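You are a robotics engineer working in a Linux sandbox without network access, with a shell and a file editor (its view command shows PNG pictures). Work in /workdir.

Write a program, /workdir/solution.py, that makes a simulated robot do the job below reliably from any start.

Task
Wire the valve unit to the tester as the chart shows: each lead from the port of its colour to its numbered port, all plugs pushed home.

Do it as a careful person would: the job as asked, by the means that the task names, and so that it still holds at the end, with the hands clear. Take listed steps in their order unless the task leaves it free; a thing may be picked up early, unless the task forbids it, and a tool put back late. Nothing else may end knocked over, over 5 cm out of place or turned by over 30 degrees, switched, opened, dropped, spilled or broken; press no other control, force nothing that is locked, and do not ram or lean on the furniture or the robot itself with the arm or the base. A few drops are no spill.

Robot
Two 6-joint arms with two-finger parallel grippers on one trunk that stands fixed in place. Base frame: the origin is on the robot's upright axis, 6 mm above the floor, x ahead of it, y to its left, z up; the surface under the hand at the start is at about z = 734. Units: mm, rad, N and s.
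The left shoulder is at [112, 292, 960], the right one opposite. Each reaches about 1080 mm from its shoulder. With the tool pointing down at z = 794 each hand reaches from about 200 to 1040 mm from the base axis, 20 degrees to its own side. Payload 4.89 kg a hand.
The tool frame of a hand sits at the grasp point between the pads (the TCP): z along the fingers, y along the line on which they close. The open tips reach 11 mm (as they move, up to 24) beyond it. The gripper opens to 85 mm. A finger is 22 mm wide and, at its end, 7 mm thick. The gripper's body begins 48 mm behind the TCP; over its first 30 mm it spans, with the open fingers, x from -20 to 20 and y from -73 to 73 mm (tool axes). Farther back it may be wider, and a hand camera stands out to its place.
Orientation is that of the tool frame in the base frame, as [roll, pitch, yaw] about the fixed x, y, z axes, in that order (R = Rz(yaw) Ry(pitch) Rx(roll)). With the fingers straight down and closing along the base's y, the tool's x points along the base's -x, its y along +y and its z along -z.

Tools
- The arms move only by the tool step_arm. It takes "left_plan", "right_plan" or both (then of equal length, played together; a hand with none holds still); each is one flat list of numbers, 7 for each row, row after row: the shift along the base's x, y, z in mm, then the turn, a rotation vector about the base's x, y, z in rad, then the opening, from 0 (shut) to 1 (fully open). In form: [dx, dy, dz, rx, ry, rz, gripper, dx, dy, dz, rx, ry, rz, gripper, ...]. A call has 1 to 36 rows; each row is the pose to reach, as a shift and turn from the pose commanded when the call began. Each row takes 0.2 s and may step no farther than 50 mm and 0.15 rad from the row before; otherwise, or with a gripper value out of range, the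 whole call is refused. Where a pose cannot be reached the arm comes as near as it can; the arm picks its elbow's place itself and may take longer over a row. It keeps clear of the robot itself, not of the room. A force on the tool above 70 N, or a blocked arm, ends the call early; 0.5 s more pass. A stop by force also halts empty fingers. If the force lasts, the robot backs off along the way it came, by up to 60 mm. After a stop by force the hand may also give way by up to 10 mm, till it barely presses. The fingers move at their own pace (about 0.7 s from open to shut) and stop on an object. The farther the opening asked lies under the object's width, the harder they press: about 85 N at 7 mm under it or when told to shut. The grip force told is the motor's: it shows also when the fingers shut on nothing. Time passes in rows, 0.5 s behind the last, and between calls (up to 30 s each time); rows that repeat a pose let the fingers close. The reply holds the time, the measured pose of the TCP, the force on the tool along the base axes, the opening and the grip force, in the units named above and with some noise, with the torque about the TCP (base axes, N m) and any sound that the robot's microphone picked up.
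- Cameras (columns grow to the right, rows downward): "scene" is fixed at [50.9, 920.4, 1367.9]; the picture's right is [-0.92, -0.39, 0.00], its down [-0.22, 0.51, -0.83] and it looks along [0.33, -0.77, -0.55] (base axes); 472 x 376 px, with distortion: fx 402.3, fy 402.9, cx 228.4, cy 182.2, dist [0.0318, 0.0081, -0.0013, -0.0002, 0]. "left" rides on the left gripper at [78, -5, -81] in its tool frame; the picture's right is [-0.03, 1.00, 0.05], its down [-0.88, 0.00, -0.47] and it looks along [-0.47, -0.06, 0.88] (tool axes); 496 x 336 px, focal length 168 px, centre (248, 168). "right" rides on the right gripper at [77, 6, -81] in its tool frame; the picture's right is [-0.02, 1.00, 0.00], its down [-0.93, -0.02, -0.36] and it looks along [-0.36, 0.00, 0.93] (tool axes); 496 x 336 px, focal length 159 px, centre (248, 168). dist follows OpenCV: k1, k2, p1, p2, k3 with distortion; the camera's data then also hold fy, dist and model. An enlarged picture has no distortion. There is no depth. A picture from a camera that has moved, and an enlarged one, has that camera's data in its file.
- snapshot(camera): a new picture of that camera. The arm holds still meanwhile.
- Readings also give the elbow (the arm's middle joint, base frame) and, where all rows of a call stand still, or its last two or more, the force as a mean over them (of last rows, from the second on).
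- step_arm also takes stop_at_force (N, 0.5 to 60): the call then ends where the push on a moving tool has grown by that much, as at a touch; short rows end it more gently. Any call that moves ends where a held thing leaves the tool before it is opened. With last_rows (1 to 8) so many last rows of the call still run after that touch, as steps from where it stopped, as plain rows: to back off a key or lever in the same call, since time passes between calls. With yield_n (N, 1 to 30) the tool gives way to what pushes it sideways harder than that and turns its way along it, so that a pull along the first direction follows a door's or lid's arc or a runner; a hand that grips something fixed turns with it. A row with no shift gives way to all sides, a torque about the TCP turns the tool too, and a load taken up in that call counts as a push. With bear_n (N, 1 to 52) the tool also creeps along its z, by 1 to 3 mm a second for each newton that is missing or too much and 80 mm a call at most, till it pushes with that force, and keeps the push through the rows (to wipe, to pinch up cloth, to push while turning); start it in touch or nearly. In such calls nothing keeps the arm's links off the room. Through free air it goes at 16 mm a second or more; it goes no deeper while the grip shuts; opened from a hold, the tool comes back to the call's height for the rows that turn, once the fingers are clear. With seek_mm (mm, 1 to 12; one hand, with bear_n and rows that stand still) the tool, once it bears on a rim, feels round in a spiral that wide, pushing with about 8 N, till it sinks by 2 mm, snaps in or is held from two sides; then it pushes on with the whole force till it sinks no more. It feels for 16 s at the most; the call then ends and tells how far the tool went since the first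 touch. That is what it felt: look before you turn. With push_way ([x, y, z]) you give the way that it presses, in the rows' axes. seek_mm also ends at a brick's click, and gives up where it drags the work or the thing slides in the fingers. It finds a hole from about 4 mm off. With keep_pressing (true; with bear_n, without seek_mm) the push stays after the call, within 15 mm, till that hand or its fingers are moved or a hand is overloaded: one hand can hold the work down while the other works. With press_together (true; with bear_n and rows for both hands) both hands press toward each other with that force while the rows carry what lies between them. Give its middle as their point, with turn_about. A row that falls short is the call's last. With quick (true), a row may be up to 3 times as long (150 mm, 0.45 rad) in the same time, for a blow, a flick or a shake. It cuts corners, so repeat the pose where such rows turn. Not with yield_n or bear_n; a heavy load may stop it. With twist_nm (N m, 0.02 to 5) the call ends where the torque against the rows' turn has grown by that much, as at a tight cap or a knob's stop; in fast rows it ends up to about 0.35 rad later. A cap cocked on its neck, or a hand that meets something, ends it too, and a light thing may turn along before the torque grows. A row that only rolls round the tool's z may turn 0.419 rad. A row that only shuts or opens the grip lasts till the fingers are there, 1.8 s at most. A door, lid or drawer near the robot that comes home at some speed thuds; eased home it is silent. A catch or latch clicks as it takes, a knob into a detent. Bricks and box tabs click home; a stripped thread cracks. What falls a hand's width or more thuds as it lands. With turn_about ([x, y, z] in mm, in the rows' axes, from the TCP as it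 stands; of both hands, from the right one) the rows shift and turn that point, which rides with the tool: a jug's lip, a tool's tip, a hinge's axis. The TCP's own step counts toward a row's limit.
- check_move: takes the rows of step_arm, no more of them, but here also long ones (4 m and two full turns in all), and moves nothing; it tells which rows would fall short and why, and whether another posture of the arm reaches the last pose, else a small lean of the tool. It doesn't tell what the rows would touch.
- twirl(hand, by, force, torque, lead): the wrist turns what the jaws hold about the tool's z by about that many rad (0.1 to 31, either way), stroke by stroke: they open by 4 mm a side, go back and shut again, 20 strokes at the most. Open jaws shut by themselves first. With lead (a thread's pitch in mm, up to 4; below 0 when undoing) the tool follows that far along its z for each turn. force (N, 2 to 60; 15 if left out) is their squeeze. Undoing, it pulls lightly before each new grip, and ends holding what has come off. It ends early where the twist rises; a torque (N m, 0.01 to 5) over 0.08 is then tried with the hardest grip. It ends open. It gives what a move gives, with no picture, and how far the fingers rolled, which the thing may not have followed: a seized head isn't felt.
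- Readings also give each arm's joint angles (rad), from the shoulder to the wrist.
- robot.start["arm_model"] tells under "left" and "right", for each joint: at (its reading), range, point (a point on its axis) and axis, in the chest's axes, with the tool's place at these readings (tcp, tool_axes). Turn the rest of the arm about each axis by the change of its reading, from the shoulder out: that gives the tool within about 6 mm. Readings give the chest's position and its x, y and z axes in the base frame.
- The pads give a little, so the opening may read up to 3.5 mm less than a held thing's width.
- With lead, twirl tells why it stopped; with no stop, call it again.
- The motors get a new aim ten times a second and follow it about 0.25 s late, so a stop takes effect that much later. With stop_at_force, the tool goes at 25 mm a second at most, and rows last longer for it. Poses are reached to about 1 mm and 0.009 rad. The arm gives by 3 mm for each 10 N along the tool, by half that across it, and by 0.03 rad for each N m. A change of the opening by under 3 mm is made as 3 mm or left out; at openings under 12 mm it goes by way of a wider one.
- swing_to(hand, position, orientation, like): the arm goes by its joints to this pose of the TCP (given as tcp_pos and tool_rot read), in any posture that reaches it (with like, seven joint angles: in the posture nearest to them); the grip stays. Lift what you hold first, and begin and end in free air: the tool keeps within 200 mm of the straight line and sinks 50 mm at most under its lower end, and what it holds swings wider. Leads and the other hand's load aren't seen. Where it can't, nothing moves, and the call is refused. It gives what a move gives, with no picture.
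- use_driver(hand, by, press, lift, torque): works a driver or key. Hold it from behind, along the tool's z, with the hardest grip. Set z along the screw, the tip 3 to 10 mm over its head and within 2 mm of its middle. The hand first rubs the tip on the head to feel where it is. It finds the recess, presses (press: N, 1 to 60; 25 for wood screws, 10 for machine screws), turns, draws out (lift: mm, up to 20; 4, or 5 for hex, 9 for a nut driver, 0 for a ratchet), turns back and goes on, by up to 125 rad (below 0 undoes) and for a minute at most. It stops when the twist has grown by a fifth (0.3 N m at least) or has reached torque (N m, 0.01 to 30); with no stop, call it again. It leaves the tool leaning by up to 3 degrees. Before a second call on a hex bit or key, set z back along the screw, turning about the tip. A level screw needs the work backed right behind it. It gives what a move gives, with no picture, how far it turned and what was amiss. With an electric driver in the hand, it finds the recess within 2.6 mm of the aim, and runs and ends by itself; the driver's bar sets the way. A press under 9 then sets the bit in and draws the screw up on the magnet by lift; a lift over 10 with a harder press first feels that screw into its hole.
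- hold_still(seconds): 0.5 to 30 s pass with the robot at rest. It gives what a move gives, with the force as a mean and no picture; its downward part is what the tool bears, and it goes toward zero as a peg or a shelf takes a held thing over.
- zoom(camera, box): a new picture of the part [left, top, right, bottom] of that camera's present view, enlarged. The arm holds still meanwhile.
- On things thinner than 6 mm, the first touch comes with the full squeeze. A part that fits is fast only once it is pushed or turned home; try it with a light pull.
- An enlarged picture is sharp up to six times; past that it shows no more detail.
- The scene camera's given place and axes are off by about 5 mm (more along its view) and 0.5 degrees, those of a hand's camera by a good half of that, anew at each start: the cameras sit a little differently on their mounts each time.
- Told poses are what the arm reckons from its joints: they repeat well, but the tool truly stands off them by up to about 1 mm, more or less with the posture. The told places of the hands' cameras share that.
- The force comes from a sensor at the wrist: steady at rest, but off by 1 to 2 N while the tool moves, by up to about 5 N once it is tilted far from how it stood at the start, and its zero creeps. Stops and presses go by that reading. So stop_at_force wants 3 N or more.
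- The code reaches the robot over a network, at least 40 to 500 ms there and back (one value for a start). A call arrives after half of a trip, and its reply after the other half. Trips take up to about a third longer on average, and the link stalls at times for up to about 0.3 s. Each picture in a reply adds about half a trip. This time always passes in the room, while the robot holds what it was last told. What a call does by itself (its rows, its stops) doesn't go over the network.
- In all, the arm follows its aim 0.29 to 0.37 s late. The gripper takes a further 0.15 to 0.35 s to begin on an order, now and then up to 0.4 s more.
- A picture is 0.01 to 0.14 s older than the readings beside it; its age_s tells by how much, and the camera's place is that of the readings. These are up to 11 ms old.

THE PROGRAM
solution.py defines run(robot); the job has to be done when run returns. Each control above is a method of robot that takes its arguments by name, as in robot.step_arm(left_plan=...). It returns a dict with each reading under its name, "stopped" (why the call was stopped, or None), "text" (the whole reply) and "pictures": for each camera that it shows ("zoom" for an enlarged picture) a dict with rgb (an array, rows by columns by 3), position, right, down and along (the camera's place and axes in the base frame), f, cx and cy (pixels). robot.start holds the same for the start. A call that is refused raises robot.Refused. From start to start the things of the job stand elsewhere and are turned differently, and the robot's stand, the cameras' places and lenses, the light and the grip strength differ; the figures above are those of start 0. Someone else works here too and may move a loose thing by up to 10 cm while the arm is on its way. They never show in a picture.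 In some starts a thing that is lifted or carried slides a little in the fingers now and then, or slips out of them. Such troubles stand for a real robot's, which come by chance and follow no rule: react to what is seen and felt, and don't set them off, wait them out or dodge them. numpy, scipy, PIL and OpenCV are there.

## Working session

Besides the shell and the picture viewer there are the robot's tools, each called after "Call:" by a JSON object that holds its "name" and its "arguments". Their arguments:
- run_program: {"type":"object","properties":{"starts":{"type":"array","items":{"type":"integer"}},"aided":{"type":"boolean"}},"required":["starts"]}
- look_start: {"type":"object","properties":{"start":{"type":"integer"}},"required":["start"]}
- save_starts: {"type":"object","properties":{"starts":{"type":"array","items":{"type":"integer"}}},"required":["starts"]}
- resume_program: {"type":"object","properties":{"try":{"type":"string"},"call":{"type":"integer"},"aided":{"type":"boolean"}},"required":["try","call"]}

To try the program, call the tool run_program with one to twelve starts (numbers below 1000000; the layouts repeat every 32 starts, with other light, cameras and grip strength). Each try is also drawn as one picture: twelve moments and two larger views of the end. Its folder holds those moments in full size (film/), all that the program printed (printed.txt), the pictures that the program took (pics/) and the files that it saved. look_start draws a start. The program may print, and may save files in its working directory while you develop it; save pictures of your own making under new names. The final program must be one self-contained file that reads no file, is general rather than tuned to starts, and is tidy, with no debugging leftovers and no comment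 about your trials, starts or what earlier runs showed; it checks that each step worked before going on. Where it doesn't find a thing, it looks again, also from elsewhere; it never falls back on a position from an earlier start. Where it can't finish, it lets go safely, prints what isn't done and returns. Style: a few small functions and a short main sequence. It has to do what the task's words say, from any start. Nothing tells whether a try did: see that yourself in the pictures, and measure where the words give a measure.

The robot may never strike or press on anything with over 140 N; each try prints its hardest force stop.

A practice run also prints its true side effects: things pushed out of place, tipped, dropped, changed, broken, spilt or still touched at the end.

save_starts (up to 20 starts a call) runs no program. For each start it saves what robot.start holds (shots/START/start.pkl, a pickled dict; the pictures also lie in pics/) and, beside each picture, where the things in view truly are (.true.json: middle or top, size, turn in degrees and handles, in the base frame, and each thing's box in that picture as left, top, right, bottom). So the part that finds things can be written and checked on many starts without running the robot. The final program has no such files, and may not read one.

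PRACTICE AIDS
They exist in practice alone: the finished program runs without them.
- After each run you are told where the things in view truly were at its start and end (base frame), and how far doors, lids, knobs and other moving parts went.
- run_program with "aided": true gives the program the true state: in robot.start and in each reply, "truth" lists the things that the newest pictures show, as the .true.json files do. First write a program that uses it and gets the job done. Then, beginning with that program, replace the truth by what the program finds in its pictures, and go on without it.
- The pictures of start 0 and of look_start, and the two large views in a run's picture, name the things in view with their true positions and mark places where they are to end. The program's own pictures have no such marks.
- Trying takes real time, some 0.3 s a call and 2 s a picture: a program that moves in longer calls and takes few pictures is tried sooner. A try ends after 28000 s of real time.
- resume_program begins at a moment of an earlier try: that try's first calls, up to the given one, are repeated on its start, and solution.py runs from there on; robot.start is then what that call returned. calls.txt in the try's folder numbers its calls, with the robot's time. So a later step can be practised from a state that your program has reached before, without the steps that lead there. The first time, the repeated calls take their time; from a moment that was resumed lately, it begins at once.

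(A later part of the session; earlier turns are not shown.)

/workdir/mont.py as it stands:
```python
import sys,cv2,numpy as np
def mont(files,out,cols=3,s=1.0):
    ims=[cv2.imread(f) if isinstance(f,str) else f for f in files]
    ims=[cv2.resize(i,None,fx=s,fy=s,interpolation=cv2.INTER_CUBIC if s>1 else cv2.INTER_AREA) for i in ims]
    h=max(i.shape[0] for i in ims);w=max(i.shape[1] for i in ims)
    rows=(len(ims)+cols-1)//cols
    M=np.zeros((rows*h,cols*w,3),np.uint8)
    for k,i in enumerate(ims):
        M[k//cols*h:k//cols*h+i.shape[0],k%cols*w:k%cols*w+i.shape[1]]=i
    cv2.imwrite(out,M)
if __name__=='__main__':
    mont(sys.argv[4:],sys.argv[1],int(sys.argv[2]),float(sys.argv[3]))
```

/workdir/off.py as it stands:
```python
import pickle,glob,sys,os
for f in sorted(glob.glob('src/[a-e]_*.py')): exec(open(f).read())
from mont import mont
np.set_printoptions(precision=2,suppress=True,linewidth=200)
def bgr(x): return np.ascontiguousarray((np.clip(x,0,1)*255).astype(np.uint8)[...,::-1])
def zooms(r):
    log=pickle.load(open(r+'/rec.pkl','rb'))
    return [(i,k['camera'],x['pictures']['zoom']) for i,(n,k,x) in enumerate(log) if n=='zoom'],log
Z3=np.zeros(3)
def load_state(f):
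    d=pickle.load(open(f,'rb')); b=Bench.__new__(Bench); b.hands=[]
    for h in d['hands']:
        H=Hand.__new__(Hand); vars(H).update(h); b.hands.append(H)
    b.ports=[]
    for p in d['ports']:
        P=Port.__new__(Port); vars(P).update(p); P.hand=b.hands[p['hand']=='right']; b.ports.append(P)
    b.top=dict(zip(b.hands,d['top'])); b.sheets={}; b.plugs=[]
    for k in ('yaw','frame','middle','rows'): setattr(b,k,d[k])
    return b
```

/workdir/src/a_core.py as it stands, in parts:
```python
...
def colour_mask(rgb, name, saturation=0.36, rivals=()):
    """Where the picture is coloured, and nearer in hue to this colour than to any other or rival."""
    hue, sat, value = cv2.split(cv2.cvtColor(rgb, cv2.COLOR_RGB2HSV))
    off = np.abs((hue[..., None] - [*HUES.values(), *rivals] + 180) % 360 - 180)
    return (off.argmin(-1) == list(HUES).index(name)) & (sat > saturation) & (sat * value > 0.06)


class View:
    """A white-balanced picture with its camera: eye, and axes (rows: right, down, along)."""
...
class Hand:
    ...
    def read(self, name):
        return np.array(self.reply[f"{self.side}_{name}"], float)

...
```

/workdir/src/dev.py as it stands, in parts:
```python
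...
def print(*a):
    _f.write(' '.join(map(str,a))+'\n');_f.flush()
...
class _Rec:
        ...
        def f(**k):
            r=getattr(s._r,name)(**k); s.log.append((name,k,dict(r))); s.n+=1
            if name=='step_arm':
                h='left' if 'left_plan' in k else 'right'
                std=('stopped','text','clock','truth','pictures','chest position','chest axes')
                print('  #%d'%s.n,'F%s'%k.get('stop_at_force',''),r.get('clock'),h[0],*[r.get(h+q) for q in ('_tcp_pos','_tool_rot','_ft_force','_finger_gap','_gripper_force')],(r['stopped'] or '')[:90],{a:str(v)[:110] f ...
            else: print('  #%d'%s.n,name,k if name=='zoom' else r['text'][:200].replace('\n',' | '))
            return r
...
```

```bash
cd /workdir; for r in $(ls -d runs/* | tail -2); do echo $r; grep -v '^  #' $r/log.txt | sed 's/np.float[0-9]*//g; s/array//g; s/\([0-9]\.[0-9][0-9]\)[0-9]*/\1/g' | cut -c1-250 | head -70; grep -m2 check_move $r/log.txt;  done
```

```text
runs/008_start0
[('yellow', ([510.28, 456.09, 790.78])), ('red', ([512.11, 406.07, 790.72])), ('purple', ([513.94, 356.06, 790.67])), ('blue', ([515.77, 306.04, 790.62])), ('green', ([517.6 , 256.02, 790.56])), ('red', ([522.13, 116.71, 791.35])), ('blue', ([524.12,
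bench 734.2 734.56
bench 734.5 734.56
== next valve unit red [ -97.01 -181.73    7.5 ] y(-215,-386|1.07) b(-242,-315|1.07) b(-280,226|1.03) g(-182,281|1.02) r(-41,394|1.02) g(-22,-309|1.01) r(-97,-181|1.01) p(-237,266|1.01) y(-199,228|1.00) p(-190,-309|0.99)
grasp Plug(colour='red', place=([429.81,  -1.43, 742.06]), yaw=(-0.94), score=(1.06)) Grasp(cost=(-2.0), tips=([428.04,   0.99, 736.  ]), angles=((-0.94), 0, 0), opening=25.0, along=-3, ready=True)
gap 15.0 [ 0.46  0.31 -0.3 ]
held [  5.89   0.57 -17.56  -0.34] expected [  3.    0.  -18.2] 3.73
The red plug for the valve unit needs another go: the plug does not sit square in the fingers.
== next valve unit red [-93.93 -92.73   7.5 ] b(-242,-315|1.07) y(-215,-386|1.07) b(-280,226|1.04) g(-23,-308|1.04) r(-41,394|1.02) g(-183,281|1.02) p(-237,267|1.01) p(-190,-310|1.01) y(-199,228|1.00) r(-93,-92|0.99)
grasp Plug(colour='red', place=([427.86,  87.58, 742.06]), yaw=(0.03), score=(1.07)) Grasp(cost=(-2.0), tips=([424.87,  87.48, 736.  ]), angles=((0.03), 0, 0), opening=25.0, along=-3, ready=True)
gap 15.0 [-0.07 -0.28  0.1 ]
held [  5.76   0.36 -17.8   -0.39] expected [  3.    0.  -18.6] 4.50
The red plug for the valve unit needs another go: the plug does not sit square in the fingers.
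== next valve unit green [ -23.29 -308.71    7.5 ] y(-215,-386|1.07) b(-242,-315|1.06) b(-280,226|1.04) g(-23,-308|1.02) g(-183,281|1.02) r(-41,394|1.01) p(-237,267|1.01) p(-190,-309|1.00) y(-199,228|1.00) r(-90,-96|0.99)
grasp Plug(colour='green', place=([ 508.19, -125.35,  742.06]), yaw=(-1.39), score=(1.09)) Grasp(cost=(26.9), tips=([ 508.19, -125.35,  740.5 ]), angles=((-1.39), 0, 0.25), opening=21.0, along=0, ready=False)
gap 16.3 [0.48 0.3  0.46]
draw out [ -23.34 -310.77    7.5 ] [ -80.  -320.     7.5]
== next tester red [-41.68 394.65   7.5 ] y(-215,-387|1.08) b(-242,-315|1.07) g(-78,-318|1.05) b(-280,226|1.04) r(-41,394|1.02) g(-182,281|1.02) p(-237,266|1.01) y(-199,228|1.01) p(-190,-311|1.00) r(-90,-97|0.98)
grasp Plug(colour='red', place=([463.41, 579.1 , 742.06]), yaw=(1.36), score=(1.07)) Grasp(cost=(-2.0), tips=([462.79, 576.16, 735.7 ]), angles=((1.36), 0, 0), opening=25.0, along=-3, ready=True)
gap 15.0 [ 0.31 -0.06  0.6 ]
held [  7.45   0.97 -23.9    0.02] expected [  3.    0.  -19.1] 2.16
push 24 depth 5.34 
push 36 depth 5.64 
push 48 depth 6.35 
push 58 depth 15.08 snap
== next valve unit green [ -78.8  -318.89    7.5 ] y(-215,-387|1.07) b(-242,-315|1.07) g(-78,-318|1.05) b(-279,226|1.03) g(-182,281|1.01) y(-199,228|1.00) p(-190,-311|1.00) p(-236,266|1.00) r(-89,-96|0.98)
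grasp Plug(colour='green', place=([ 452.66, -136.69,  742.06]), yaw=(-1.50), score=(1.07)) Grasp(cost=(-2.0), tips=([ 452.45, -133.69,  736.  ]), angles=((-1.50), 0, 0), opening=25.0, along=-3, ready=True)
gap 15.0 [ 0.35  0.39 -0.1 ]
held [  8.12   0.34 -22.85  -0.03] expected [  3.    0.  -18.4] 1.16
push 24 depth 3.92 
push 36 depth 3.94 
push 48 depth 4.24 
push 58 depth 5.04 
held [  7.65   0.46 -22.33  -0.03] expected [  3.    0.  -18.4] 1.21
push 24 depth 9.33 
push 36 depth 13.24 snap
== next valve unit red [-90.26 -96.21   7.5 ] y(-215,-386|1.07) b(-243,-315|1.07) b(-279,226|1.03) g(-177,267|1.01) p(-190,-310|1.00) p(-237,266|1.00) y(-199,228|1.00) r(-90,-96|0.98)
grasp Plug(colour='red', place=([432.88,  83.87, 742.06]), yaw=(-0.03), score=(1.07)) Grasp(cost=(3.47), tips=([425.89,  84.12, 736.  ]), angles=((-0.03), 0, 0), opening=25.0, along=-7, ready=True)
gap 15.0 [0.01 0.28 0.4 ]
held [  5.63   0.45 -13.4   -0.47] expected [  7.    0.  -18.9] 4.16
The red plug for the valve unit needs another go: the plug does not sit square in the fingers.
== next valve unit red [-100.91  -66.3     7.5 ] y(-215,-386|1.08) b(-242,-315|1.07) b(-280,226|1.03) g(-177,267|1.01) y(-199,228|1.00) p(-190,-310|1.00) p(-237,266|1.00) r(-100,-66|0.97)
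grasp Plug(colour='red', place=([419.53, 112.64, 742.06]), yaw=(0.03), score=(1.06)) Grasp(cost=(16.71), tips=([416.53, 112.54, 736.  ]), angles=((0.03), 0, 0), opening=21.0, along=-3, ready=True)
gap 15.0 [ 0.17 -0.14  0.1 ]
held [  5.54   0.52 -21.17  -0.03] expected [  3.    0.  -18.6] 3.77
The red plug for the valve unit needs another go: the plug does not sit square in the fingers.
== next tester purple [-237.07  267.23    7.5 ] b(-242,-315|1.07) y(-215,-386|1.06) b(-280,226|1.03) p(-190,-310|1.01) g(-177,267|1.00) p(-237,267|1.00) r(-106,-47|0.96) y(-199,227|0.96)
The purple plug for the tester needs another go: there is no room to take hold of the lead.
== next tester purple [-237.62  266.73    7.5 ] b(-242,-315|1.07) y(-215,-386|1.06) b(-280,226|1.03) g(-177,268|1.03) p(-190,-310|1.01) p(-237,266|1.00) y(-199,228|0.96) r(-106,-48|0.96)
The purple plug for the tester needs another go: there is no room to take hold of the lead.
== next valve unit blue [-242.56 -315.54    7.5 ] b(-242,-315|1.07) y(-215,-386|1.07) b(-279,226|1.03) g(-177,267|1.02) p(-190,-309|1.01) p(-236,266|1.00) y(-199,229|0.97) r(-105,-47|0.96)
grasp Plug(colour='blue', place=([ 288.65, -139.87,  742.06]), yaw=(-2.51), score=(1.08)) Grasp(cost=(-2.0), tips=([ 291.08, -138.1 ,  736.  ]), angles=((-2.51), 0, 0), opening=25.0, along=-3, ready=True)
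gap 15.3 [-0.58 -0.2   0.1 ]
held [  5.8    0.48 -21.29  -0.03] expected [  3.    0.  -18.6] 2.88
push 24 depth 3.43 
push 36 depth 12.63 snap
== next tester blue [-276.93  230.01    7.5 ] y(-215,-386|1.07) p(-191,-310|1.04) b(-276,230|1.04) g(-177,268|1.02) p(-236,267|1.00) y(-199,228|0.96) r(-105,-47|0.96)
The blue plug for the tester needs another go: there is no room to take hold of the lead.
== next tester blue [-277.39  229.92    7.5 ] y(-215,-386|1.07) b(-277,229|1.04) p(-191,-309|1.02) g(-177,268|1.01) p(-237,266|1.01) y(-199,228|0.96) r(-106,-47|0.95)
The blue plug for the tester needs another go: there is no room to take hold of the lead.
== next valve unit purple [-190.97 -310.27    7.5 ] y(-215,-386|1.07) b(-277,229|1.04) p(-190,-310|1.03) g(-177,267|1.01) p(-237,266|1.01) y(-199,228|0.97) r(-106,-48|0.96)
grasp Plug(colour='purple', place=([ 340.54, -132.78,  742.06]), yaw=(-1.46), score=(1.05)) Grasp(cost=(0.0), tips=([ 340.23, -129.8 ,  736.  ]), angles=((-1.46), 0, 0), opening=21.0, along=-3, ready=True)
gap 15.0 [ 0.07 -0.1   0.6 ]
held [  7.59   0.58 -23.3   -0.03] expected [  3.    0.  -19.1] 2.05
push 24 depth 3.76 
push 36 depth 3.76 
push 48 depth 4.16 
push 58 depth 4.97 
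held [  8.68   0.33 -24.54  -0.03] expected [  3.    0.  -19.1] 1.18
push 24 depth 11.20 
  #65 check_move every row is in reach
  #87 check_move every row is in reach
runs/008_start6
[('yellow', ([848.36, 359.91, 789.54])), ('red', ([852.7 , 310.16, 789.65])), ('purple', ([857.03, 260.4 , 789.76])), ('blue', ([861.37, 210.65, 789.87])), ('green', ([865.71, 160.89, 789.98])), ('red', ([878.81,  20.7 , 790.34])), ('blue', ([883.12,
bench 733.7 733.97
bench 734.1 733.97
== next valve unit yellow [ -14.69 -299.79    7.5 ] p(-298,-354|1.05) g(-154,-320|1.05) b(-243,-197|1.04) g(-162,297|1.03) b(-112,395|1.02) p(-229,181|1.01) r(-110,-363|1.00) r(-107,202|0.98) y(-49,289|0.92) y(-14,-299|0.91)
grasp Plug(colour='yellow', place=([ 877.44, -210.75,  741.48]), yaw=(-1.43), score=(1.09)) Grasp(cost=(29.9), tips=([ 878.83, -220.65,  740.1 ]), angles=((-1.43), 0, 0.25), opening=21.0, along=10, ready=False)
gap 16.3 [-0.23 -0.61  0.36]
draw out [ -20.61 -301.25    7.5 ] [-115.  -210.     7.5]
== next valve unit yellow [-117.02 -210.09    7.5 ] p(-298,-354|1.05) g(-154,-320|1.04) b(-242,-198|1.04) g(-162,297|1.03) b(-112,395|1.02) p(-229,181|1.01) r(-110,-363|1.01) r(-107,206|0.98) y(-117,-210|0.96) y(-49,289|0.93)
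grasp Plug(colour='yellow', place=([ 773.03, -129.62,  741.48]), yaw=(-1.36), score=(1.07)) Grasp(cost=(-2.0), tips=([ 772.4 , -126.68,  735.6 ]), angles=((-1.36), 0, 0), opening=25.0, along=-3, ready=True)
gap 14.7 [-0.1  -0.32 -0.1 ]
held [  5.35  -0.3  -20.3   -0.01] expected [  3.    0.  -18.4] 4.69
The yellow plug for the valve unit needs another go: the plug does not sit square in the fingers.
== next tester green [-162.08  297.77    7.5 ] p(-298,-354|1.05) g(-154,-321|1.04) b(-243,-197|1.03) g(-162,297|1.03) b(-112,395|1.02) p(-229,181|1.01) y(-112,-178|1.00) r(-110,-363|1.00) r(-107,206|0.98) y(-50,289|0.93)
grasp Plug(colour='green', place=([684.05, 375.12, 741.48]), yaw=(1.71), score=(1.06)) Grasp(cost=(-2.0), tips=([684.47, 372.15, 735.2 ]), angles=((1.71), 0, 0), opening=25.0, along=-3, ready=True)
gap 15.2 [-0.37  0.15  0.4 ]
held [  7.03  -0.18 -23.05  -0.02] expected [  3.    0.  -18.9] 1.49
push 24 depth 4.53 
push 36 depth 4.89 
push 48 depth 14.16 snap
== next valve unit red [-110.77 -363.51    7.5 ] p(-298,-354|1.05) g(-153,-310|1.04) b(-243,-198|1.04) p(-229,181|1.01) b(-112,395|1.01) r(-110,-363|1.00) y(-112,-178|1.00) r(-105,216|0.97) y(-49,289|0.91)
grasp Plug(colour='red', place=([ 792.09, -280.91,  741.48]), yaw=(-1.88), score=(1.07)) Grasp(cost=(-2.0), tips=([ 793.01, -278.05,  735.6 ]), angles=((-1.88), 0, 0), opening=25.0, along=-3, ready=True)
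gap 15.2 [0.39 0.15 0.5 ]
held [  5.82  -0.24 -20.91  -0.01] expected [  3.   0. -19.] 3.67
The red plug for the valve unit needs another go: the plug does not sit square in the fingers.
== next valve unit red [ -84.58 -141.67    7.5 ] p(-298,-354|1.05) g(-153,-310|1.04) b(-243,-198|1.04) p(-229,181|1.02) b(-112,395|1.02) y(-113,-180|1.00) r(-106,218|0.99) r(-84,-141|0.97) y(-49,289|0.92)
grasp Plug(colour='red', place=([799.26, -58.39, 741.48]), yaw=(0.06), score=(1.01)) Grasp(cost=(7.55), tips=([796.27, -58.6 , 735.6 ]), angles=((0.06), 0, 0), opening=25.0, along=-3, ready=True)
gap 21.1 [0.03 0.4  0.4 ]
The red plug for the valve unit needs another go: the fingers did not shut on the lead alone.
== next tester red [-106.12  218.81    7.5 ] b(-243,-197|1.05) p(-298,-354|1.05) g(-154,-310|1.04) p(-229,181|1.02) b(-112,395|1.01) r(-106,218|0.98) y(-112,-179|0.98) r(-83,-142|0.97) y(-49,289|0.92)
grasp Plug(colour='red', place=([747.39, 301.04, 741.48]), yaw=(0.94), score=(1.06)) Grasp(cost=(-2.0), tips=([745.63, 298.61, 735.2 ]), angles=((0.94), 0, 0), opening=25.0, along=-3, ready=True)
gap 14.7 [0.27 0.09 0.1 ]
held [  6.16   0.07 -22.59  -0.02] expected [  3.    0.  -18.6] 1.46
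push 24 depth 3.79 
push 36 depth 3.96 
push 48 depth 13.37 snap
== next tester yellow [-50.   289.08   7.5 ] p(-298,-355|1.05) g(-153,-311|1.04) b(-242,-199|1.04) b(-112,396|1.02) p(-229,181|1.01) r(-82,-150|0.99) y(-112,-180|0.98) y(-50,289|0.92)
grasp Plug(colour='yellow', place=([795.74, 376.48, 741.48]), yaw=(2.40), score=(1.09)) Grasp(cost=(-0.62), tips=([795.74, 376.48, 735.2 ]), angles=((2.40), 0, 0), opening=25.0, along=0, ready=True)
gap 14.7 [0.06 0.02 0.  ]
held [ -0.01   0.16 -18.75  -0.01] expected [  0.    0.  -18.5] 2.24
push 24 depth 9.22 snap
== next tester blue [-112.04  396.56    7.5 ] g(-153,-311|1.06) p(-298,-354|1.05) b(-242,-199|1.04) b(-112,396|1.01) p(-229,181|1.01) r(-82,-150|1.01) y(-112,-181|0.98)
grasp Plug(colour='blue', place=([725.36, 477.12, 741.48]), yaw=(1.64), score=(1.06)) Grasp(cost=(-2.0), tips=([725.57, 474.13, 735.2 ]), angles=((1.64), 0, 0), opening=25.0, along=-3, ready=True)
gap 14.7 [ 0.43 -0.53  0.2 ]
held [  6.92  -0.02 -22.11  -0.03] expected [  3.    0.  -18.7] 1.57
push 24 depth 3.65 
push 36 depth 3.62 
push 48 depth 4.39 
push 58 depth 13.62 snap
== next valve unit red [ -81.73 -150.65    7.5 ] p(-298,-354|1.04) b(-257,-192|1.04) g(-153,-311|1.04) p(-229,181|1.02) r(-81,-150|0.99) y(-113,-181|0.98)
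grasp Plug(colour='red', place=([801.99, -67.06, 741.48]), yaw=(0.03), score=(1.01)) Grasp(cost=(9.20), tips=([798.99, -67.17, 735.6 ]), angles=((0.03), 0, 0), opening=25.0, along=-3, ready=True)
gap 20.8 [0.31 0.07 0.1 ]
The red plug for the valve unit needs another go: the fingers did not shut on the lead alone.
== next valve unit red [ -82.83 -150.85    7.5 ] g(-153,-311|1.05) p(-298,-354|1.05) b(-257,-192|1.04) p(-229,181|1.01) r(-82,-150|0.99) y(-113,-180|0.97)
grasp Plug(colour='red', place=([801.94, -67.6 , 741.48]), yaw=(0.0), score=(1.02)) Grasp(cost=(23.72), tips=([798.94, -67.6 , 735.6 ]), angles=((0.0), 0, 0), opening=21.0, along=-3, ready=True)
gap 20.3 [ 0.16  0.1  -0.3 ]
The red plug for the valve unit needs another go: the fingers did not shut on the lead alone.
== next valve unit red [ -82.24 -152.78    7.5 ] p(-298,-355|1.05) g(-153,-312|1.04) b(-257,-192|1.03) p(-229,181|1.01) r(-82,-152|1.00) y(-112,-181|0.97)
grasp Plug(colour='red', place=([801.88, -69.26, 741.48]), yaw=(0.0), score=(1.01)) Grasp(cost=(12.44), tips=([801.88, -69.26, 735.6 ]), angles=((0.0), 0, 0), opening=25.0, along=0, ready=True)
gap 20.8 [ 0.42 -0.24  0.4 ]
The red plug for the valve unit needs another go: the fingers did not shut on the lead alone.
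== next valve unit red [ -82.73 -153.38    7.5 ] g(-153,-311|1.05) p(-298,-354|1.04) b(-257,-192|1.04) p(-229,181|1.01) r(-82,-153|0.99) y(-113,-180|0.98)
grasp Plug(colour='red', place=([801.85, -69.63, 741.48]), yaw=(0.0), score=(1.01)) Grasp(cost=(11.24), tips=([794.85, -69.63, 735.6 ]), angles=((0.0), 0, 0), opening=25.0, along=-7, ready=True)
gap 20.8 [-0.35  0.13  0.2 ]
The red plug for the valve unit needs another go: the fingers did not shut on the lead alone.
== next tester purple [-229.54  181.11    7.5 ] p(-298,-355|1.05) b(-257,-192|1.04) g(-153,-311|1.04) p(-229,181|1.01) r(-82,-153|0.99) y(-113,-182|0.97)
grasp Plug(colour='purple', place=([626.76, 253.73, 741.48]), yaw=(2.05), score=(1.05)) Grasp(cost=(-2.0), tips=([628.16, 251.08, 735.2 ]), angles=((2.05), 0, 0), opening=25.0, along=-3, ready=True)
gap 14.7 [ 0.24 -0.18  0.4 ]
held [  7.69  -0.09 -23.65  -0.01] expected [  3.    0.  -18.9] 1.12
push 24 depth 4.73 
push 36 depth 5.02 
  #65 check_move every row is in reach
  #82 check_move every row is in reach
```

```bash
cd /workdir; cat >> off.py <<'E'
def states(r): return sorted((int(f.split('state')[-1][:-4]),f) for f in glob.glob(r+'/state*.pkl'))
def held_pics(r):
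    Zs,log=zooms(r); S=states(r); out=[]
    for i,c,p in Zs:
        q=log[i-1][2]
        if log[i-1][0]=='step_arm' and 11<q[c+'_finger_gap']<18 and q[c+'_gripper_force']>20:
            b=load_state([f for n,f in S if n<i][-1]); h=b.hands[c=='right']; h.reply=q
            T=[t for t in log[i][2].get('truth',[]) if 'plug' in t['name']]
            t=min(T,key=lambda t:np.linalg.norm(t['centre']-h.read('tcp_pos'))) if T else None
            out.append((i,h,View(p,h.gains,h.shift,h.turn),t))
    return out
E
cat > o3.py <<'E'
from off import *
ims=[]
for r in ('runs/008_start0','runs/008_start6'):
    H=held_pics(r); print(len(H))
    for i,h,v,t in [H[k] for k in (0,1,2,3,6,7)]:
        c=t['name'].split()[0]
        m=ndimage.binary_opening(colour_mask(cv2.GaussianBlur(v.rgb, (0, 0), 0.8), c, 0.3), iterations=3)
        im=bgr(v.rgb*1.3); o,_=cv2.findContours(m.astype(np.uint8),cv2.RETR_EXTERNAL,cv2.CHAIN_APPROX_NONE); cv2.drawContours(im,o,-1,(255,255,255),1)
        ims.append(im[:,110:390])
mont(ims,'v/a.png',6,1)
E
python3 o3.py; grep check_move runs/008_start0/log.txt | grep -v "every row" | sed -n '1p;30p;60p' ; grep -B2 -A1 -E "above|too (high|great)|blocked" runs/008_start0/log.txt | cut -c1-250 | head -20;  grep -oh "stopped in row [0-9]* ([a-z]* hand): .*" runs/008*/log.txt | sed 's/.*hand): //' | cut -c1-50 | sort | uniq -c
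```

```text
26
13
  #233 check_move left hand would fall short: row 1, 2, 3, 4 (row 1: the arm would meet the robot's body; short by 12.0 mm and 0.0 rad; another posture of the arm reaches the last pose)
  #269 check_move left hand would fall short: row 1, 2, 3, 4 (row 1: the arm would meet the robot's body; short by 13.0 mm and 0.0 rad; another posture of the arm reaches the last pose)
  #331 check_move left hand would fall short: row 1, 2, 3, 4 (row 1: the arm would meet the robot's body; short by 37.0 mm and 0.035 rad; no clear posture reaches the last pose from here; it does with the tool turned b
      3 it sank and bears again, or is held from two sides
     67 the force on the tool changed by as much as was as
      1 the force on the tool passed its limit at 70 N (th
      1 the force on the tool passed its limit at 80 N (th
      3 the held thing left the tool; the commanded pose i
```

View /workdir/v/a.png

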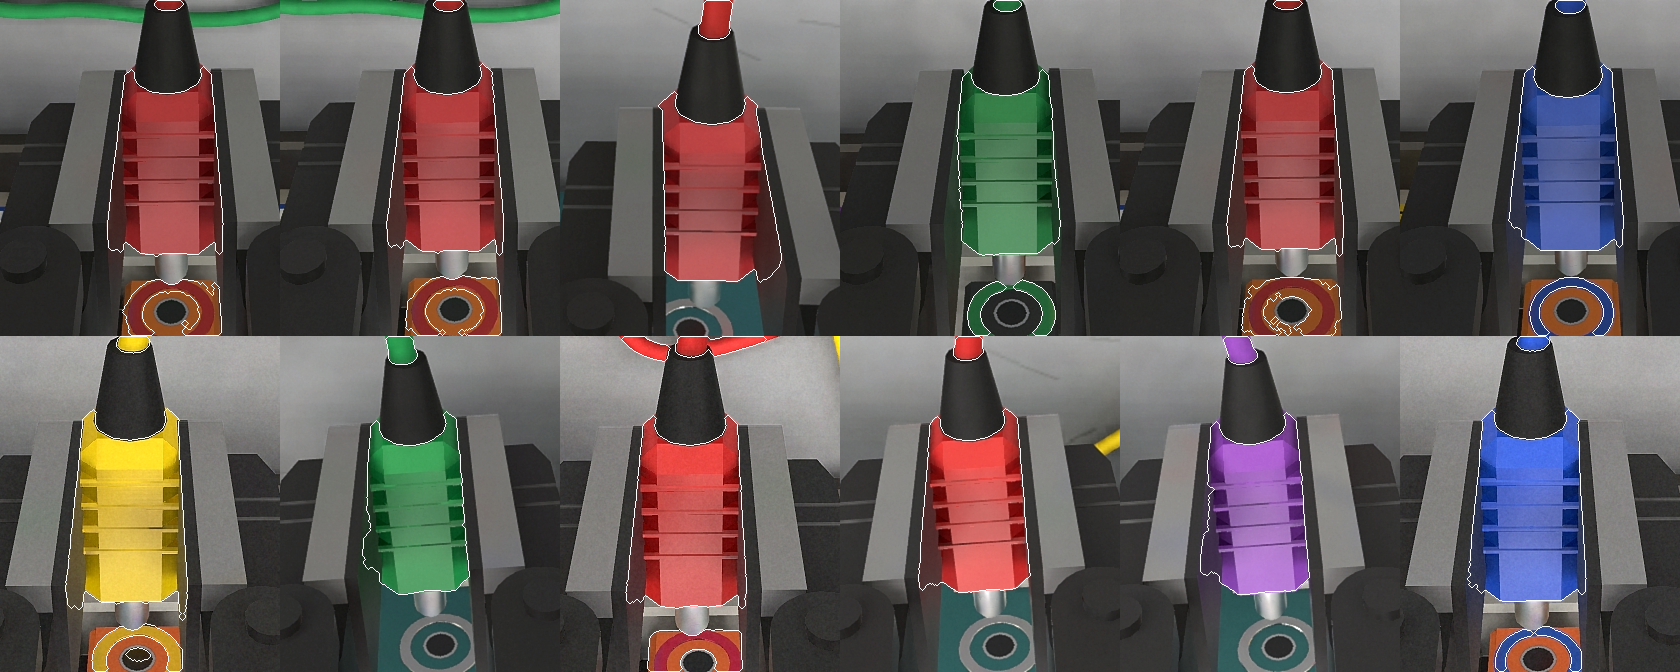

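```bash
cd /workdir; cat > lg.sh <<'E'
#!/bin/bash
# compact log
grep -v '^  #' $1/log.txt | sed -E 's/np.float[0-9]*//g; s/array//g; s/([0-9]\.[0-9][0-9])[0-9]*/\1/g; s/Plug\(colour=.*score=\(([0-9.]*)\)\) Grasp/\1 /; s/tips=\([^)]*\), //; s/ +/ /g; s/^The .* needs another go/FAIL/' | sed -E '/^== next/s/\] .*/]/' | awk '/^== next/{printf "\n"} {printf "%s; ", $0} END{print ""}'
E
chmod +x lg.sh; ./lg.sh runs/008_start6 | tail -n +19 | cut -c1-330; grep -B3 "passed its limit" runs/008_start0/log.txt | cut -c1-210
```

```text
== next valve unit yellow [-114.18 -183.99 7.5 ]; grasp 1.02 (cost=(-0.26), angles=((-0.45), 0, 0), opening=25.0, along=-3, ready=True); gap 15.7 [0.42 0.27 0.9 ]; held [ 4.74 -0.37 -20.22 -0.01] expected [ 3. 0. -19.4] 4.93; FAIL: the plug does not sit square in the fingers.; 
== next valve unit green [-151.88 -313.26 7.5 ]; grasp 1.07 (cost=(-1.94), angles=((-1.53), 0, 0), opening=25.0, along=-3, ready=True); gap 15.2 [ 0.4 0.03 -0.4 ]; held [ 5.85 -0.51 -20.98 -0.01] expected [ 3. 0. -18.1] 1.93; push 24 depth 3.76 ; push 36 depth 13.48 snap; 
== next valve unit yellow [ -81.54 -216.38 7.5 ]; grasp 0.73 (cost=(180.23), angles=((0.10), 0, 0), opening=21.0, along=-18, ready=False); FAIL: the fingers met something on the way down.; 
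== next valve unit red [ -55.47 -167.86 7.5 ]; grasp 1.02 (cost=(78.81), angles=((0.03), 0, 0), opening=12.5, along=-52, ready=False); gap 1.6 [0.43 0.52 0.8 ]; draw out [ -56.82 -168.18 7.5 ] [-145. -255. 7.5]; 
== next valve unit yellow [ -91.21 -232.97 7.5 ]; grasp 1.04 (cost=(40.37), angles=((-0.06), 0, 0), opening=23.0, along=10, ready=False); gap 15.2 [0.36 0.39 0.9 ]; draw out [ -91.75 -233.36 7.5 ] [-140. -165. 7.5]; 
== next valve unit yellow [-144.38 -171.77 7.5 ]; grasp 0.85 (cost=(57.05), angles=((-1.01), 0, 0), opening=12.5, along=-68, ready=False); gap 1.3 [ 0.7 0.44 -0.2 ]; draw out [-144.01 -171.8 7.5 ] [-215. -165. 7.5]; 
== next valve unit purple [-302. -304.22 7.5 ]; grasp 1.06 (cost=(0.09), angles=((-1.46), 0, 0), opening=21.0, along=-3, ready=True); gap 15.2 [ 0.19 0.05 -0.4 ]; held [ 6.96 -0.3 -22.03 -0.01] expected [ 3. 0. -18.1] 1.67; push 24 depth 4.87 ; push 36 depth 4.88 ; push 48 depth 5.37 ; push 58 depth 6.43 ; held [ 5.99 -0.59 -21.
== next valve unit yellow [-150.91 -210.01 7.5 ]; grasp 1.02 (cost=(67.04), angles=((-1.26), 0, 0), opening=12.5, along=-68, ready=False); gap 1.9 [0.08 0.12 0.2 ]; draw out [-151.67 -210.4 7.5 ] [-265. -140. 7.5]; 
== next valve unit yellow [-177.1 -13.62 7.5 ]; FAIL: the plug is no longer where it was seen.; 
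== next valve unit yellow [-175.59 -13.11 7.5 ]; FAIL: the plug is no longer where it was seen.; 
== next valve unit yellow [-175.53 -12.7 7.5 ]; FAIL: the plug is no longer where it was seen.; 
== next valve unit red [-328.58 46.45 7.5 ]; FAIL: the plug is no longer where it was seen.; inspect tester yellow [0.54 0.45 0. ] 0.05 0.97; inspect tester red [ 0.5 -0.04 0. ] 0.02 1.04; inspect tester purple [ 0.5 -0.04 0. ] 0.05 1.04; inspect tester blue [ 1. -0.09 0. ] -0.02 1.03; inspect tester green [ 0.5 -0.04 0. ] -0.02
  #1245 F 1992.7 l [295.8, 468.1, 874.2] [2.644, 0.004, -1.047] [-0.9, 0.2, 1.1] 21.1 0.1  
  #1246 F 1994.5 l [256.0, 445.2, 791.8] [2.644, 0.004, -1.047] [-0.5, 0.7, 0.9] 21.1 0.1  
  #1247 F6 1998.0 l [243.7, 439.0, 765.4] [2.646, 0.003, -1.049] [-0.5, 0.8, 1.6] 21.1 0.0  
  #1248 F 1999.5 l [246.1, 440.5, 768.7] [2.644, -0.005, -1.049] [-0.4, 0.8, 0.8] 0.0 61.5 stopped in row 1 (left hand): the force on the tool passed its limit at 80 N (the readings {'stops so far': '1, the har
--
  #1401 F 2202.0 l [270.8, 453.4, 874.6] [2.637, 0.002, -0.911] [-0.5, 0.5, 1.0] 20.4 0.1  {'stops so far': '1, the hardest at 80 N'}
  #1402 F 2204.0 l [234.7, 425.9, 792.4] [2.637, 0.0, -0.913] [-0.5, 0.8, 0.9] 20.4 0.1  {'stops so far': '1, the hardest at 80 N'}
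  #1403 F6 2207.4 l [223.5, 416.6, 765.7] [2.637, 0.0, -0.913] [0.1, 1.4, 1.5] 20.4 0.2  {'stops so far': '1, the hardest at 80 N'}
  #1404 F 2209.0 l [224.5, 417.8, 766.9] [2.637, 0.0, -0.904] [0.1, 0.8, 0.7] 0.0 66.2 stopped in row 1 (left hand): the force on the tool passed its limit at 70 N (the readings {'stops so far': '2, the hardest
```

View /workdir/runs/008_start6/film.png

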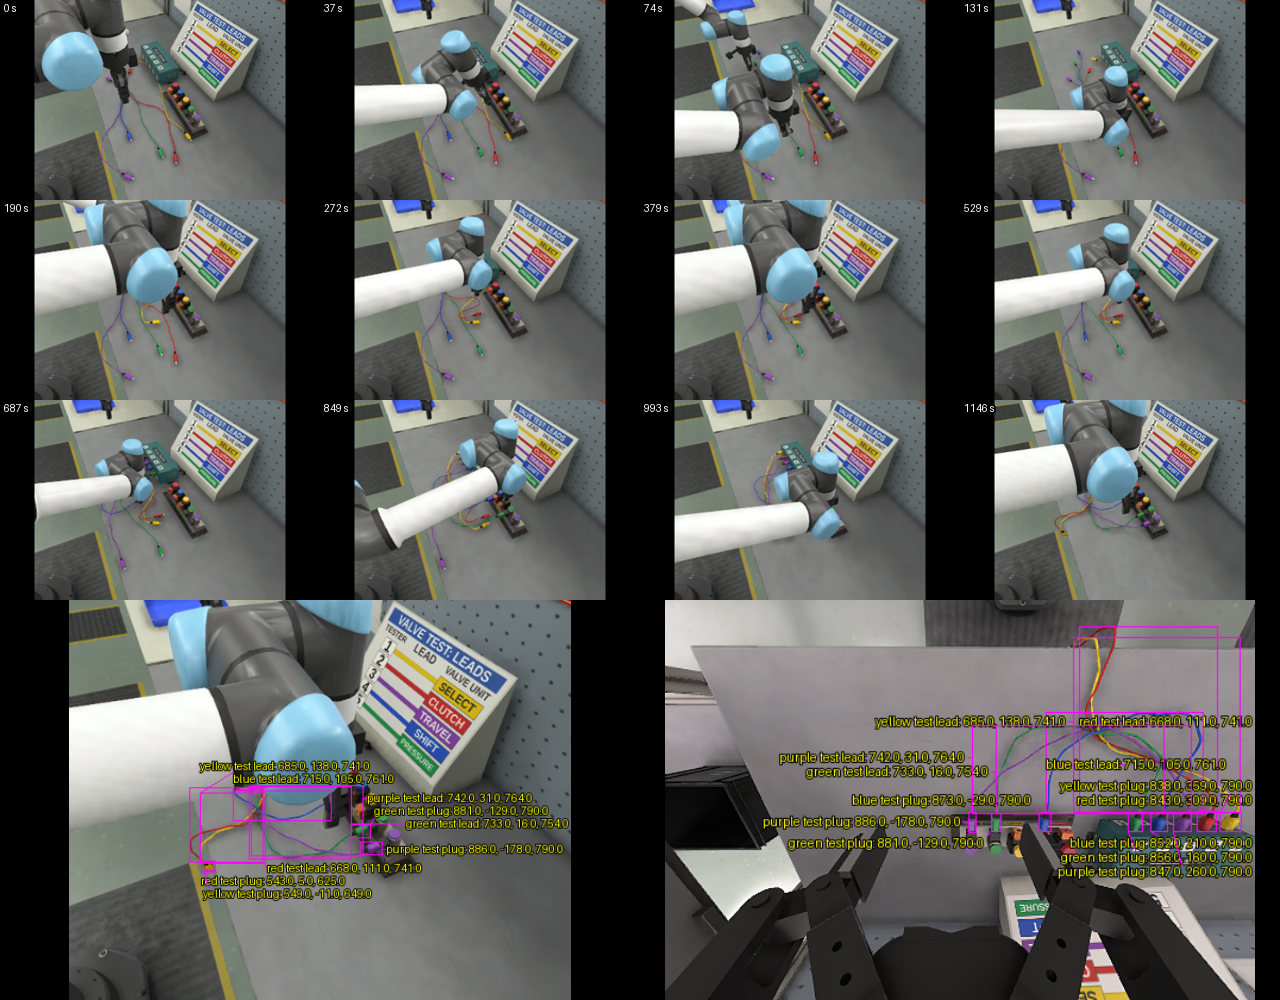

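```bash
cd /workdir && wc -l src/* && cat src/a_core.py
```

```text
  211 src/a_core.py
  176 src/b_survey.py
  150 src/c_plugs.py
  210 src/d_act.py
   28 src/dev.py
   29 src/e_main.py
   22 src/t1.py
  826 total
"""Wires the valve unit to the tester as the chart shows. Units: mm, rad, N."""
import itertools
from collections import namedtuple

import cv2
import numpy as np
from scipy import ndimage
from scipy.optimize import least_squares
from scipy.spatial import ConvexHull
from scipy.spatial.transform import Rotation

UP = np.array([0.0, 0.0, 1.0])
FINGERS_DOWN = np.diag([-1.0, 1.0, -1.0])
HUES = {"red": 0, "yellow": 48, "green": 138, "blue": 224, "purple": 280, "teal": 186}
LEADS = ("red", "yellow", "green", "blue", "purple")
BENCH_GUESS = 740.0     # only aims the first pictures; the height is measured after that
TRAVEL = 140.0          # TCP height over the bench that clears units and plugs
TIPS = 24.5             # fingertips beyond the TCP when nearly shut
SOCKET_RADII = (3.4, 7.0, 9.7)
HALF_LENGTH, HALF_WIDTH, PIN, CORD = 15.0, 7.5, 9.0, 4.5    # a plug's body, its pin, the cord's thickness
SIGNS = np.array(list(itertools.product((-1, 1), repeat=3)))
PLUG_CORNERS = np.vstack([SIGNS * ((HALF_LENGTH, HALF_WIDTH, HALF_WIDTH) - 3 * cut) for cut in 1 - np.eye(3)])
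# Solid blocks (from, to) round a unit's middle port: into the unit, leftward, up from the bench.
BLOCKS = {"tester": [((0, -136, 0), (115, 136, 91)), ((30, -158, 0), (80, 158, 20))],
          "valve unit": [((0, -118, 0), (60, 118, 70)), ((18, -120, 0), (60, 120, 90)),
                         ((2, -128, 0), (65, 128, 36)), ((-10, -147, 0), (75, 147, 7))]}

Plug = namedtuple("Plug", "colour place yaw score")
Grasp = namedtuple("Grasp", "cost tips angles opening along ready")


class Failed(Exception):
    """A step did not work out."""


# ---------------------------------------------------------------- geometry

def unit(v):
    return v / np.linalg.norm(v)


def heading(yaw):
    return np.array([np.cos(yaw), np.sin(yaw), 0.0])


def attitude(yaw, pitch=0.0, roll=0.0):
    """Columns: forward, left and up of a thing with this yaw, nose-up pitch and roll."""
    return Rotation.from_euler("ZYX", [yaw, -pitch, roll]).as_matrix()


def box(middle, yaw, reach):
    """The corners of an upright box."""
    return middle + (SIGNS * reach) @ attitude(yaw).T


def triangulate(eyes, points):
    """The point nearest to the sight lines from eyes through points."""
    across = [np.eye(3) - np.outer(unit(p - e), unit(p - e)) for e, p in zip(eyes, points)]
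    return np.linalg.solve(sum(across), sum(m @ e for m, e in zip(across, eyes)))


def even_row(points):
    """The evenly spaced row nearest to the ordered points, and their misfit in steps."""
    index = np.arange(len(points))
    step, first = np.polyfit(index, np.array(points), 1)
    row = first + np.outer(index, step)
    return row, np.linalg.norm(row - points, axis=1).max() / np.linalg.norm(step)


# ---------------------------------------------------------------- pictures

def colour_mask(rgb, name, saturation=0.36, rivals=()):
    """Where the picture is coloured, and nearer in hue to this colour than to any other or rival."""
    hue, sat, value = cv2.split(cv2.cvtColor(rgb, cv2.COLOR_RGB2HSV))
    off = np.abs((hue[..., None] - [*HUES.values(), *rivals] + 180) % 360 - 180)
    return (off.argmin(-1) == list(HUES).index(name)) & (sat > saturation) & (sat * value > 0.06)


class View:
    """A white-balanced picture with its camera: eye, and axes (rows: right, down, along)."""

    def __init__(self, picture, gains, shift, turn):
        self.rgb = (picture["rgb"] * gains / 255).astype(np.float32)
        told = np.array([picture["right"], picture["down"], picture["along"]])
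        self.eye = picture["position"] + shift @ told
        self.axes = Rotation.from_rotvec(turn).as_matrix() @ told
        self.f, self.centre = picture["f"], np.array([picture["cx"], picture["cy"]]) - 0.5

    def project(self, points):
        q = (points - self.eye) @ self.axes.T
        return self.centre + self.f * q[..., :2] / np.maximum(q[..., 2:], 1.0)


class Sheet:
    """A view redrawn true to scale on a plane: rows run along u and columns along v."""

    def __init__(self, view, middle, u, v, reach, grain):
        self.u, self.v, self.grain = u, v, grain
        a, b = (np.arange(-r, r + grain / 2, grain) for r in reach)
        self.points = middle + a[:, None, None] * u + b[None, :, None] * v
        self.rgb = cv2.remap(view.rgb, view.project(self.points).astype(np.float32), None, cv2.INTER_LINEAR)

    def point(self, row, column):
        return self.points[0, 0] + self.grain * (row * self.u + column * self.v)

    def sample(self, image, points, outside=0.0):
        at = (points - self.points[0, 0]) @ np.array([self.u, self.v]).T / self.grain
        return ndimage.map_coordinates(image.astype(np.float32), np.moveaxis(at, -1, 0), order=1, cval=outside)

    def blobs(self, mask, least, most, thickness=0.0):
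        """Middles of the patches with an area in this range, largest first, thin parts left out."""
        size = int(thickness / self.grain) | 1
        disc = cv2.getStructuringElement(cv2.MORPH_ELLIPSE, (size, size))
        mask = cv2.morphologyEx(mask.astype(np.uint8), cv2.MORPH_OPEN, disc)
        _, _, stats, middles = cv2.connectedComponentsWithStats(mask)
        areas = stats[:, cv2.CC_STAT_AREA] * self.grain ** 2
        return [self.point(*middles[i, ::-1]) for i in np.argsort(-areas) if i and least < areas[i] < most]


def level_sheet(view, middle, yaw, reach, grain):
    return Sheet(view, middle, heading(yaw), heading(yaw + np.pi / 2), reach, grain)


# ---------------------------------------------------------------- one arm with its camera

class Hand:
    def __init__(self, robot, side):
        self.robot, self.side, self.reply, self.heard = robot, side, robot.start, ""
        self.sign = 1 if side == "left" else -1
        self.aim, self.angles, self.opening = self.read("tcp_pos"), self.read_angles(), 85.0
        picture = robot.start["pictures"][side]
        frame = attitude(*self.angles)
        self.lens = (picture["position"] - self.aim) @ frame
        self.lens_axes = np.array([picture["right"], picture["down"], picture["along"]]) @ frame
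        self.f, self.size = picture["f"], np.array(picture["rgb"].shape[1::-1])
        self.shift, self.turn, self.gains = np.zeros(3), np.zeros(3), np.ones(3)

    def read(self, name):
        return np.array(self.reply[f"{self.side}_{name}"], float)

    def nearest_yaw(self, yaw):
        """The same heading, counted so that it lies within half a turn of the wrist's middle."""
        arm = -self.sign * self.read("joint angles")[0]
        return arm + (yaw - arm + np.pi) % (2 * np.pi) - np.pi

    def read_angles(self):
        frame = Rotation.from_euler("xyz", self.read("tool_rot")).as_matrix() @ FINGERS_DOWN
        yaw, pitch, roll = Rotation.from_matrix(frame).as_euler("ZYX")
        return np.array([self.nearest_yaw(yaw), -pitch, roll])

    def plan(self, poses):
        back = attitude(*self.angles).T
        rows = [[*(p[:3] - self.aim), *Rotation.from_matrix(attitude(*p[3:]) @ back).as_rotvec(), self.opening / 85]
                for p in poses]
        return {f"{self.side}_plan": np.ravel(rows).tolist()}

    def move(self, place=None, angles=None, opening=None, step=40.0, rest=1, **options):
        """Goes straight to a pose (angles: yaw, pitch, roll). False if it was stopped or fell short."""
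        self.opening = self.opening if opening is None else opening
        start = np.r_[self.aim, self.angles]
        goal = np.r_[self.aim if place is None else place, self.angles if angles is None else angles]
        count = int(max(np.linalg.norm((goal - start)[:3]) / step, np.abs(goal - start)[3:].sum() / 0.14)) + 1
        poses = list(np.linspace(start, goal, count + 1)[1:]) + [goal] * rest
        self.heard = ""
        for first in range(0, len(poses), 22):
            part = poses[first:first + 22]
            self.reply = self.robot.step_arm(**self.plan(part), **options)
            self.heard += self.reply.get("heard", "")
            self.aim, self.angles = part[-1][:3], part[-1][3:]
            off = self.read("tcp_pos") - self.aim
            loaded = np.linalg.norm(self.read("ft_force")) > 4
            if self.reply["stopped"] or "out of reach" in self.reply["text"] or (np.linalg.norm(off) > 4 and not loaded):
                self.aim, self.angles = self.read("tcp_pos"), self.read_angles()
                return False
            if not loaded:
                self.aim = self.aim + 0.25 * off
                self.angles = self.angles + 0.25 * (self.read_angles() - self.angles)
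        return True

    def reaches(self, place, angles):
        reply = self.robot.check_move(**self.plan(np.linspace(np.r_[self.aim, self.angles], np.r_[place, angles], 5)[1:]))
        return "short by" not in reply["text"]

    def grip(self, opening):
        """Sets the jaws and gives the gap that they came to."""
        self.move(opening=opening)
        return float(self.read("finger_gap"))

    def peer(self, point, distance, angles, slant=0.4):
        """Brings the camera this far from a point, seen at a slant from the fingers' direction."""
        sight = distance * np.array([np.sin(slant), 0.0, -np.cos(slant)])
        return self.move(point - attitude(*angles) @ (self.lens + sight), angles, rest=2)

    def look(self, points=None):
        """A picture enlarged so that it just holds the points."""
        low, high = np.zeros(2), self.size
        if points is not None:
            q = ((points - self.read("tcp_pos")) @ attitude(*self.read_angles()) - self.lens) @ self.lens_axes.T
            pixels = np.clip(self.size / 2 + self.f * q[:, :2] / np.maximum(q[:, 2:], 1.0), 0, self.size)
            half = self.size / 2 * np.clip((np.ptp(pixels, axis=0) / self.size).max(), 1 / 6, 1)
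            middle = np.clip((pixels.min(0) + pixels.max(0)) / 2, half, self.size - half)
            low, high = middle - half, middle + half
        reply = self.robot.zoom(camera=self.side, box=[int(round(x)) for x in (*low, *high)])
        return View(reply["pictures"]["zoom"], self.gains, self.shift, self.turn)

    def balance_white(self, rgb):
        """Takes the prevailing tone of a picture, that of the bench, as grey from now on."""
        pixels = rgb[rgb.min(-1) > 0.15]
        self.gains = self.gains / np.median(pixels / pixels.mean(1, keepdims=True), axis=0)
```

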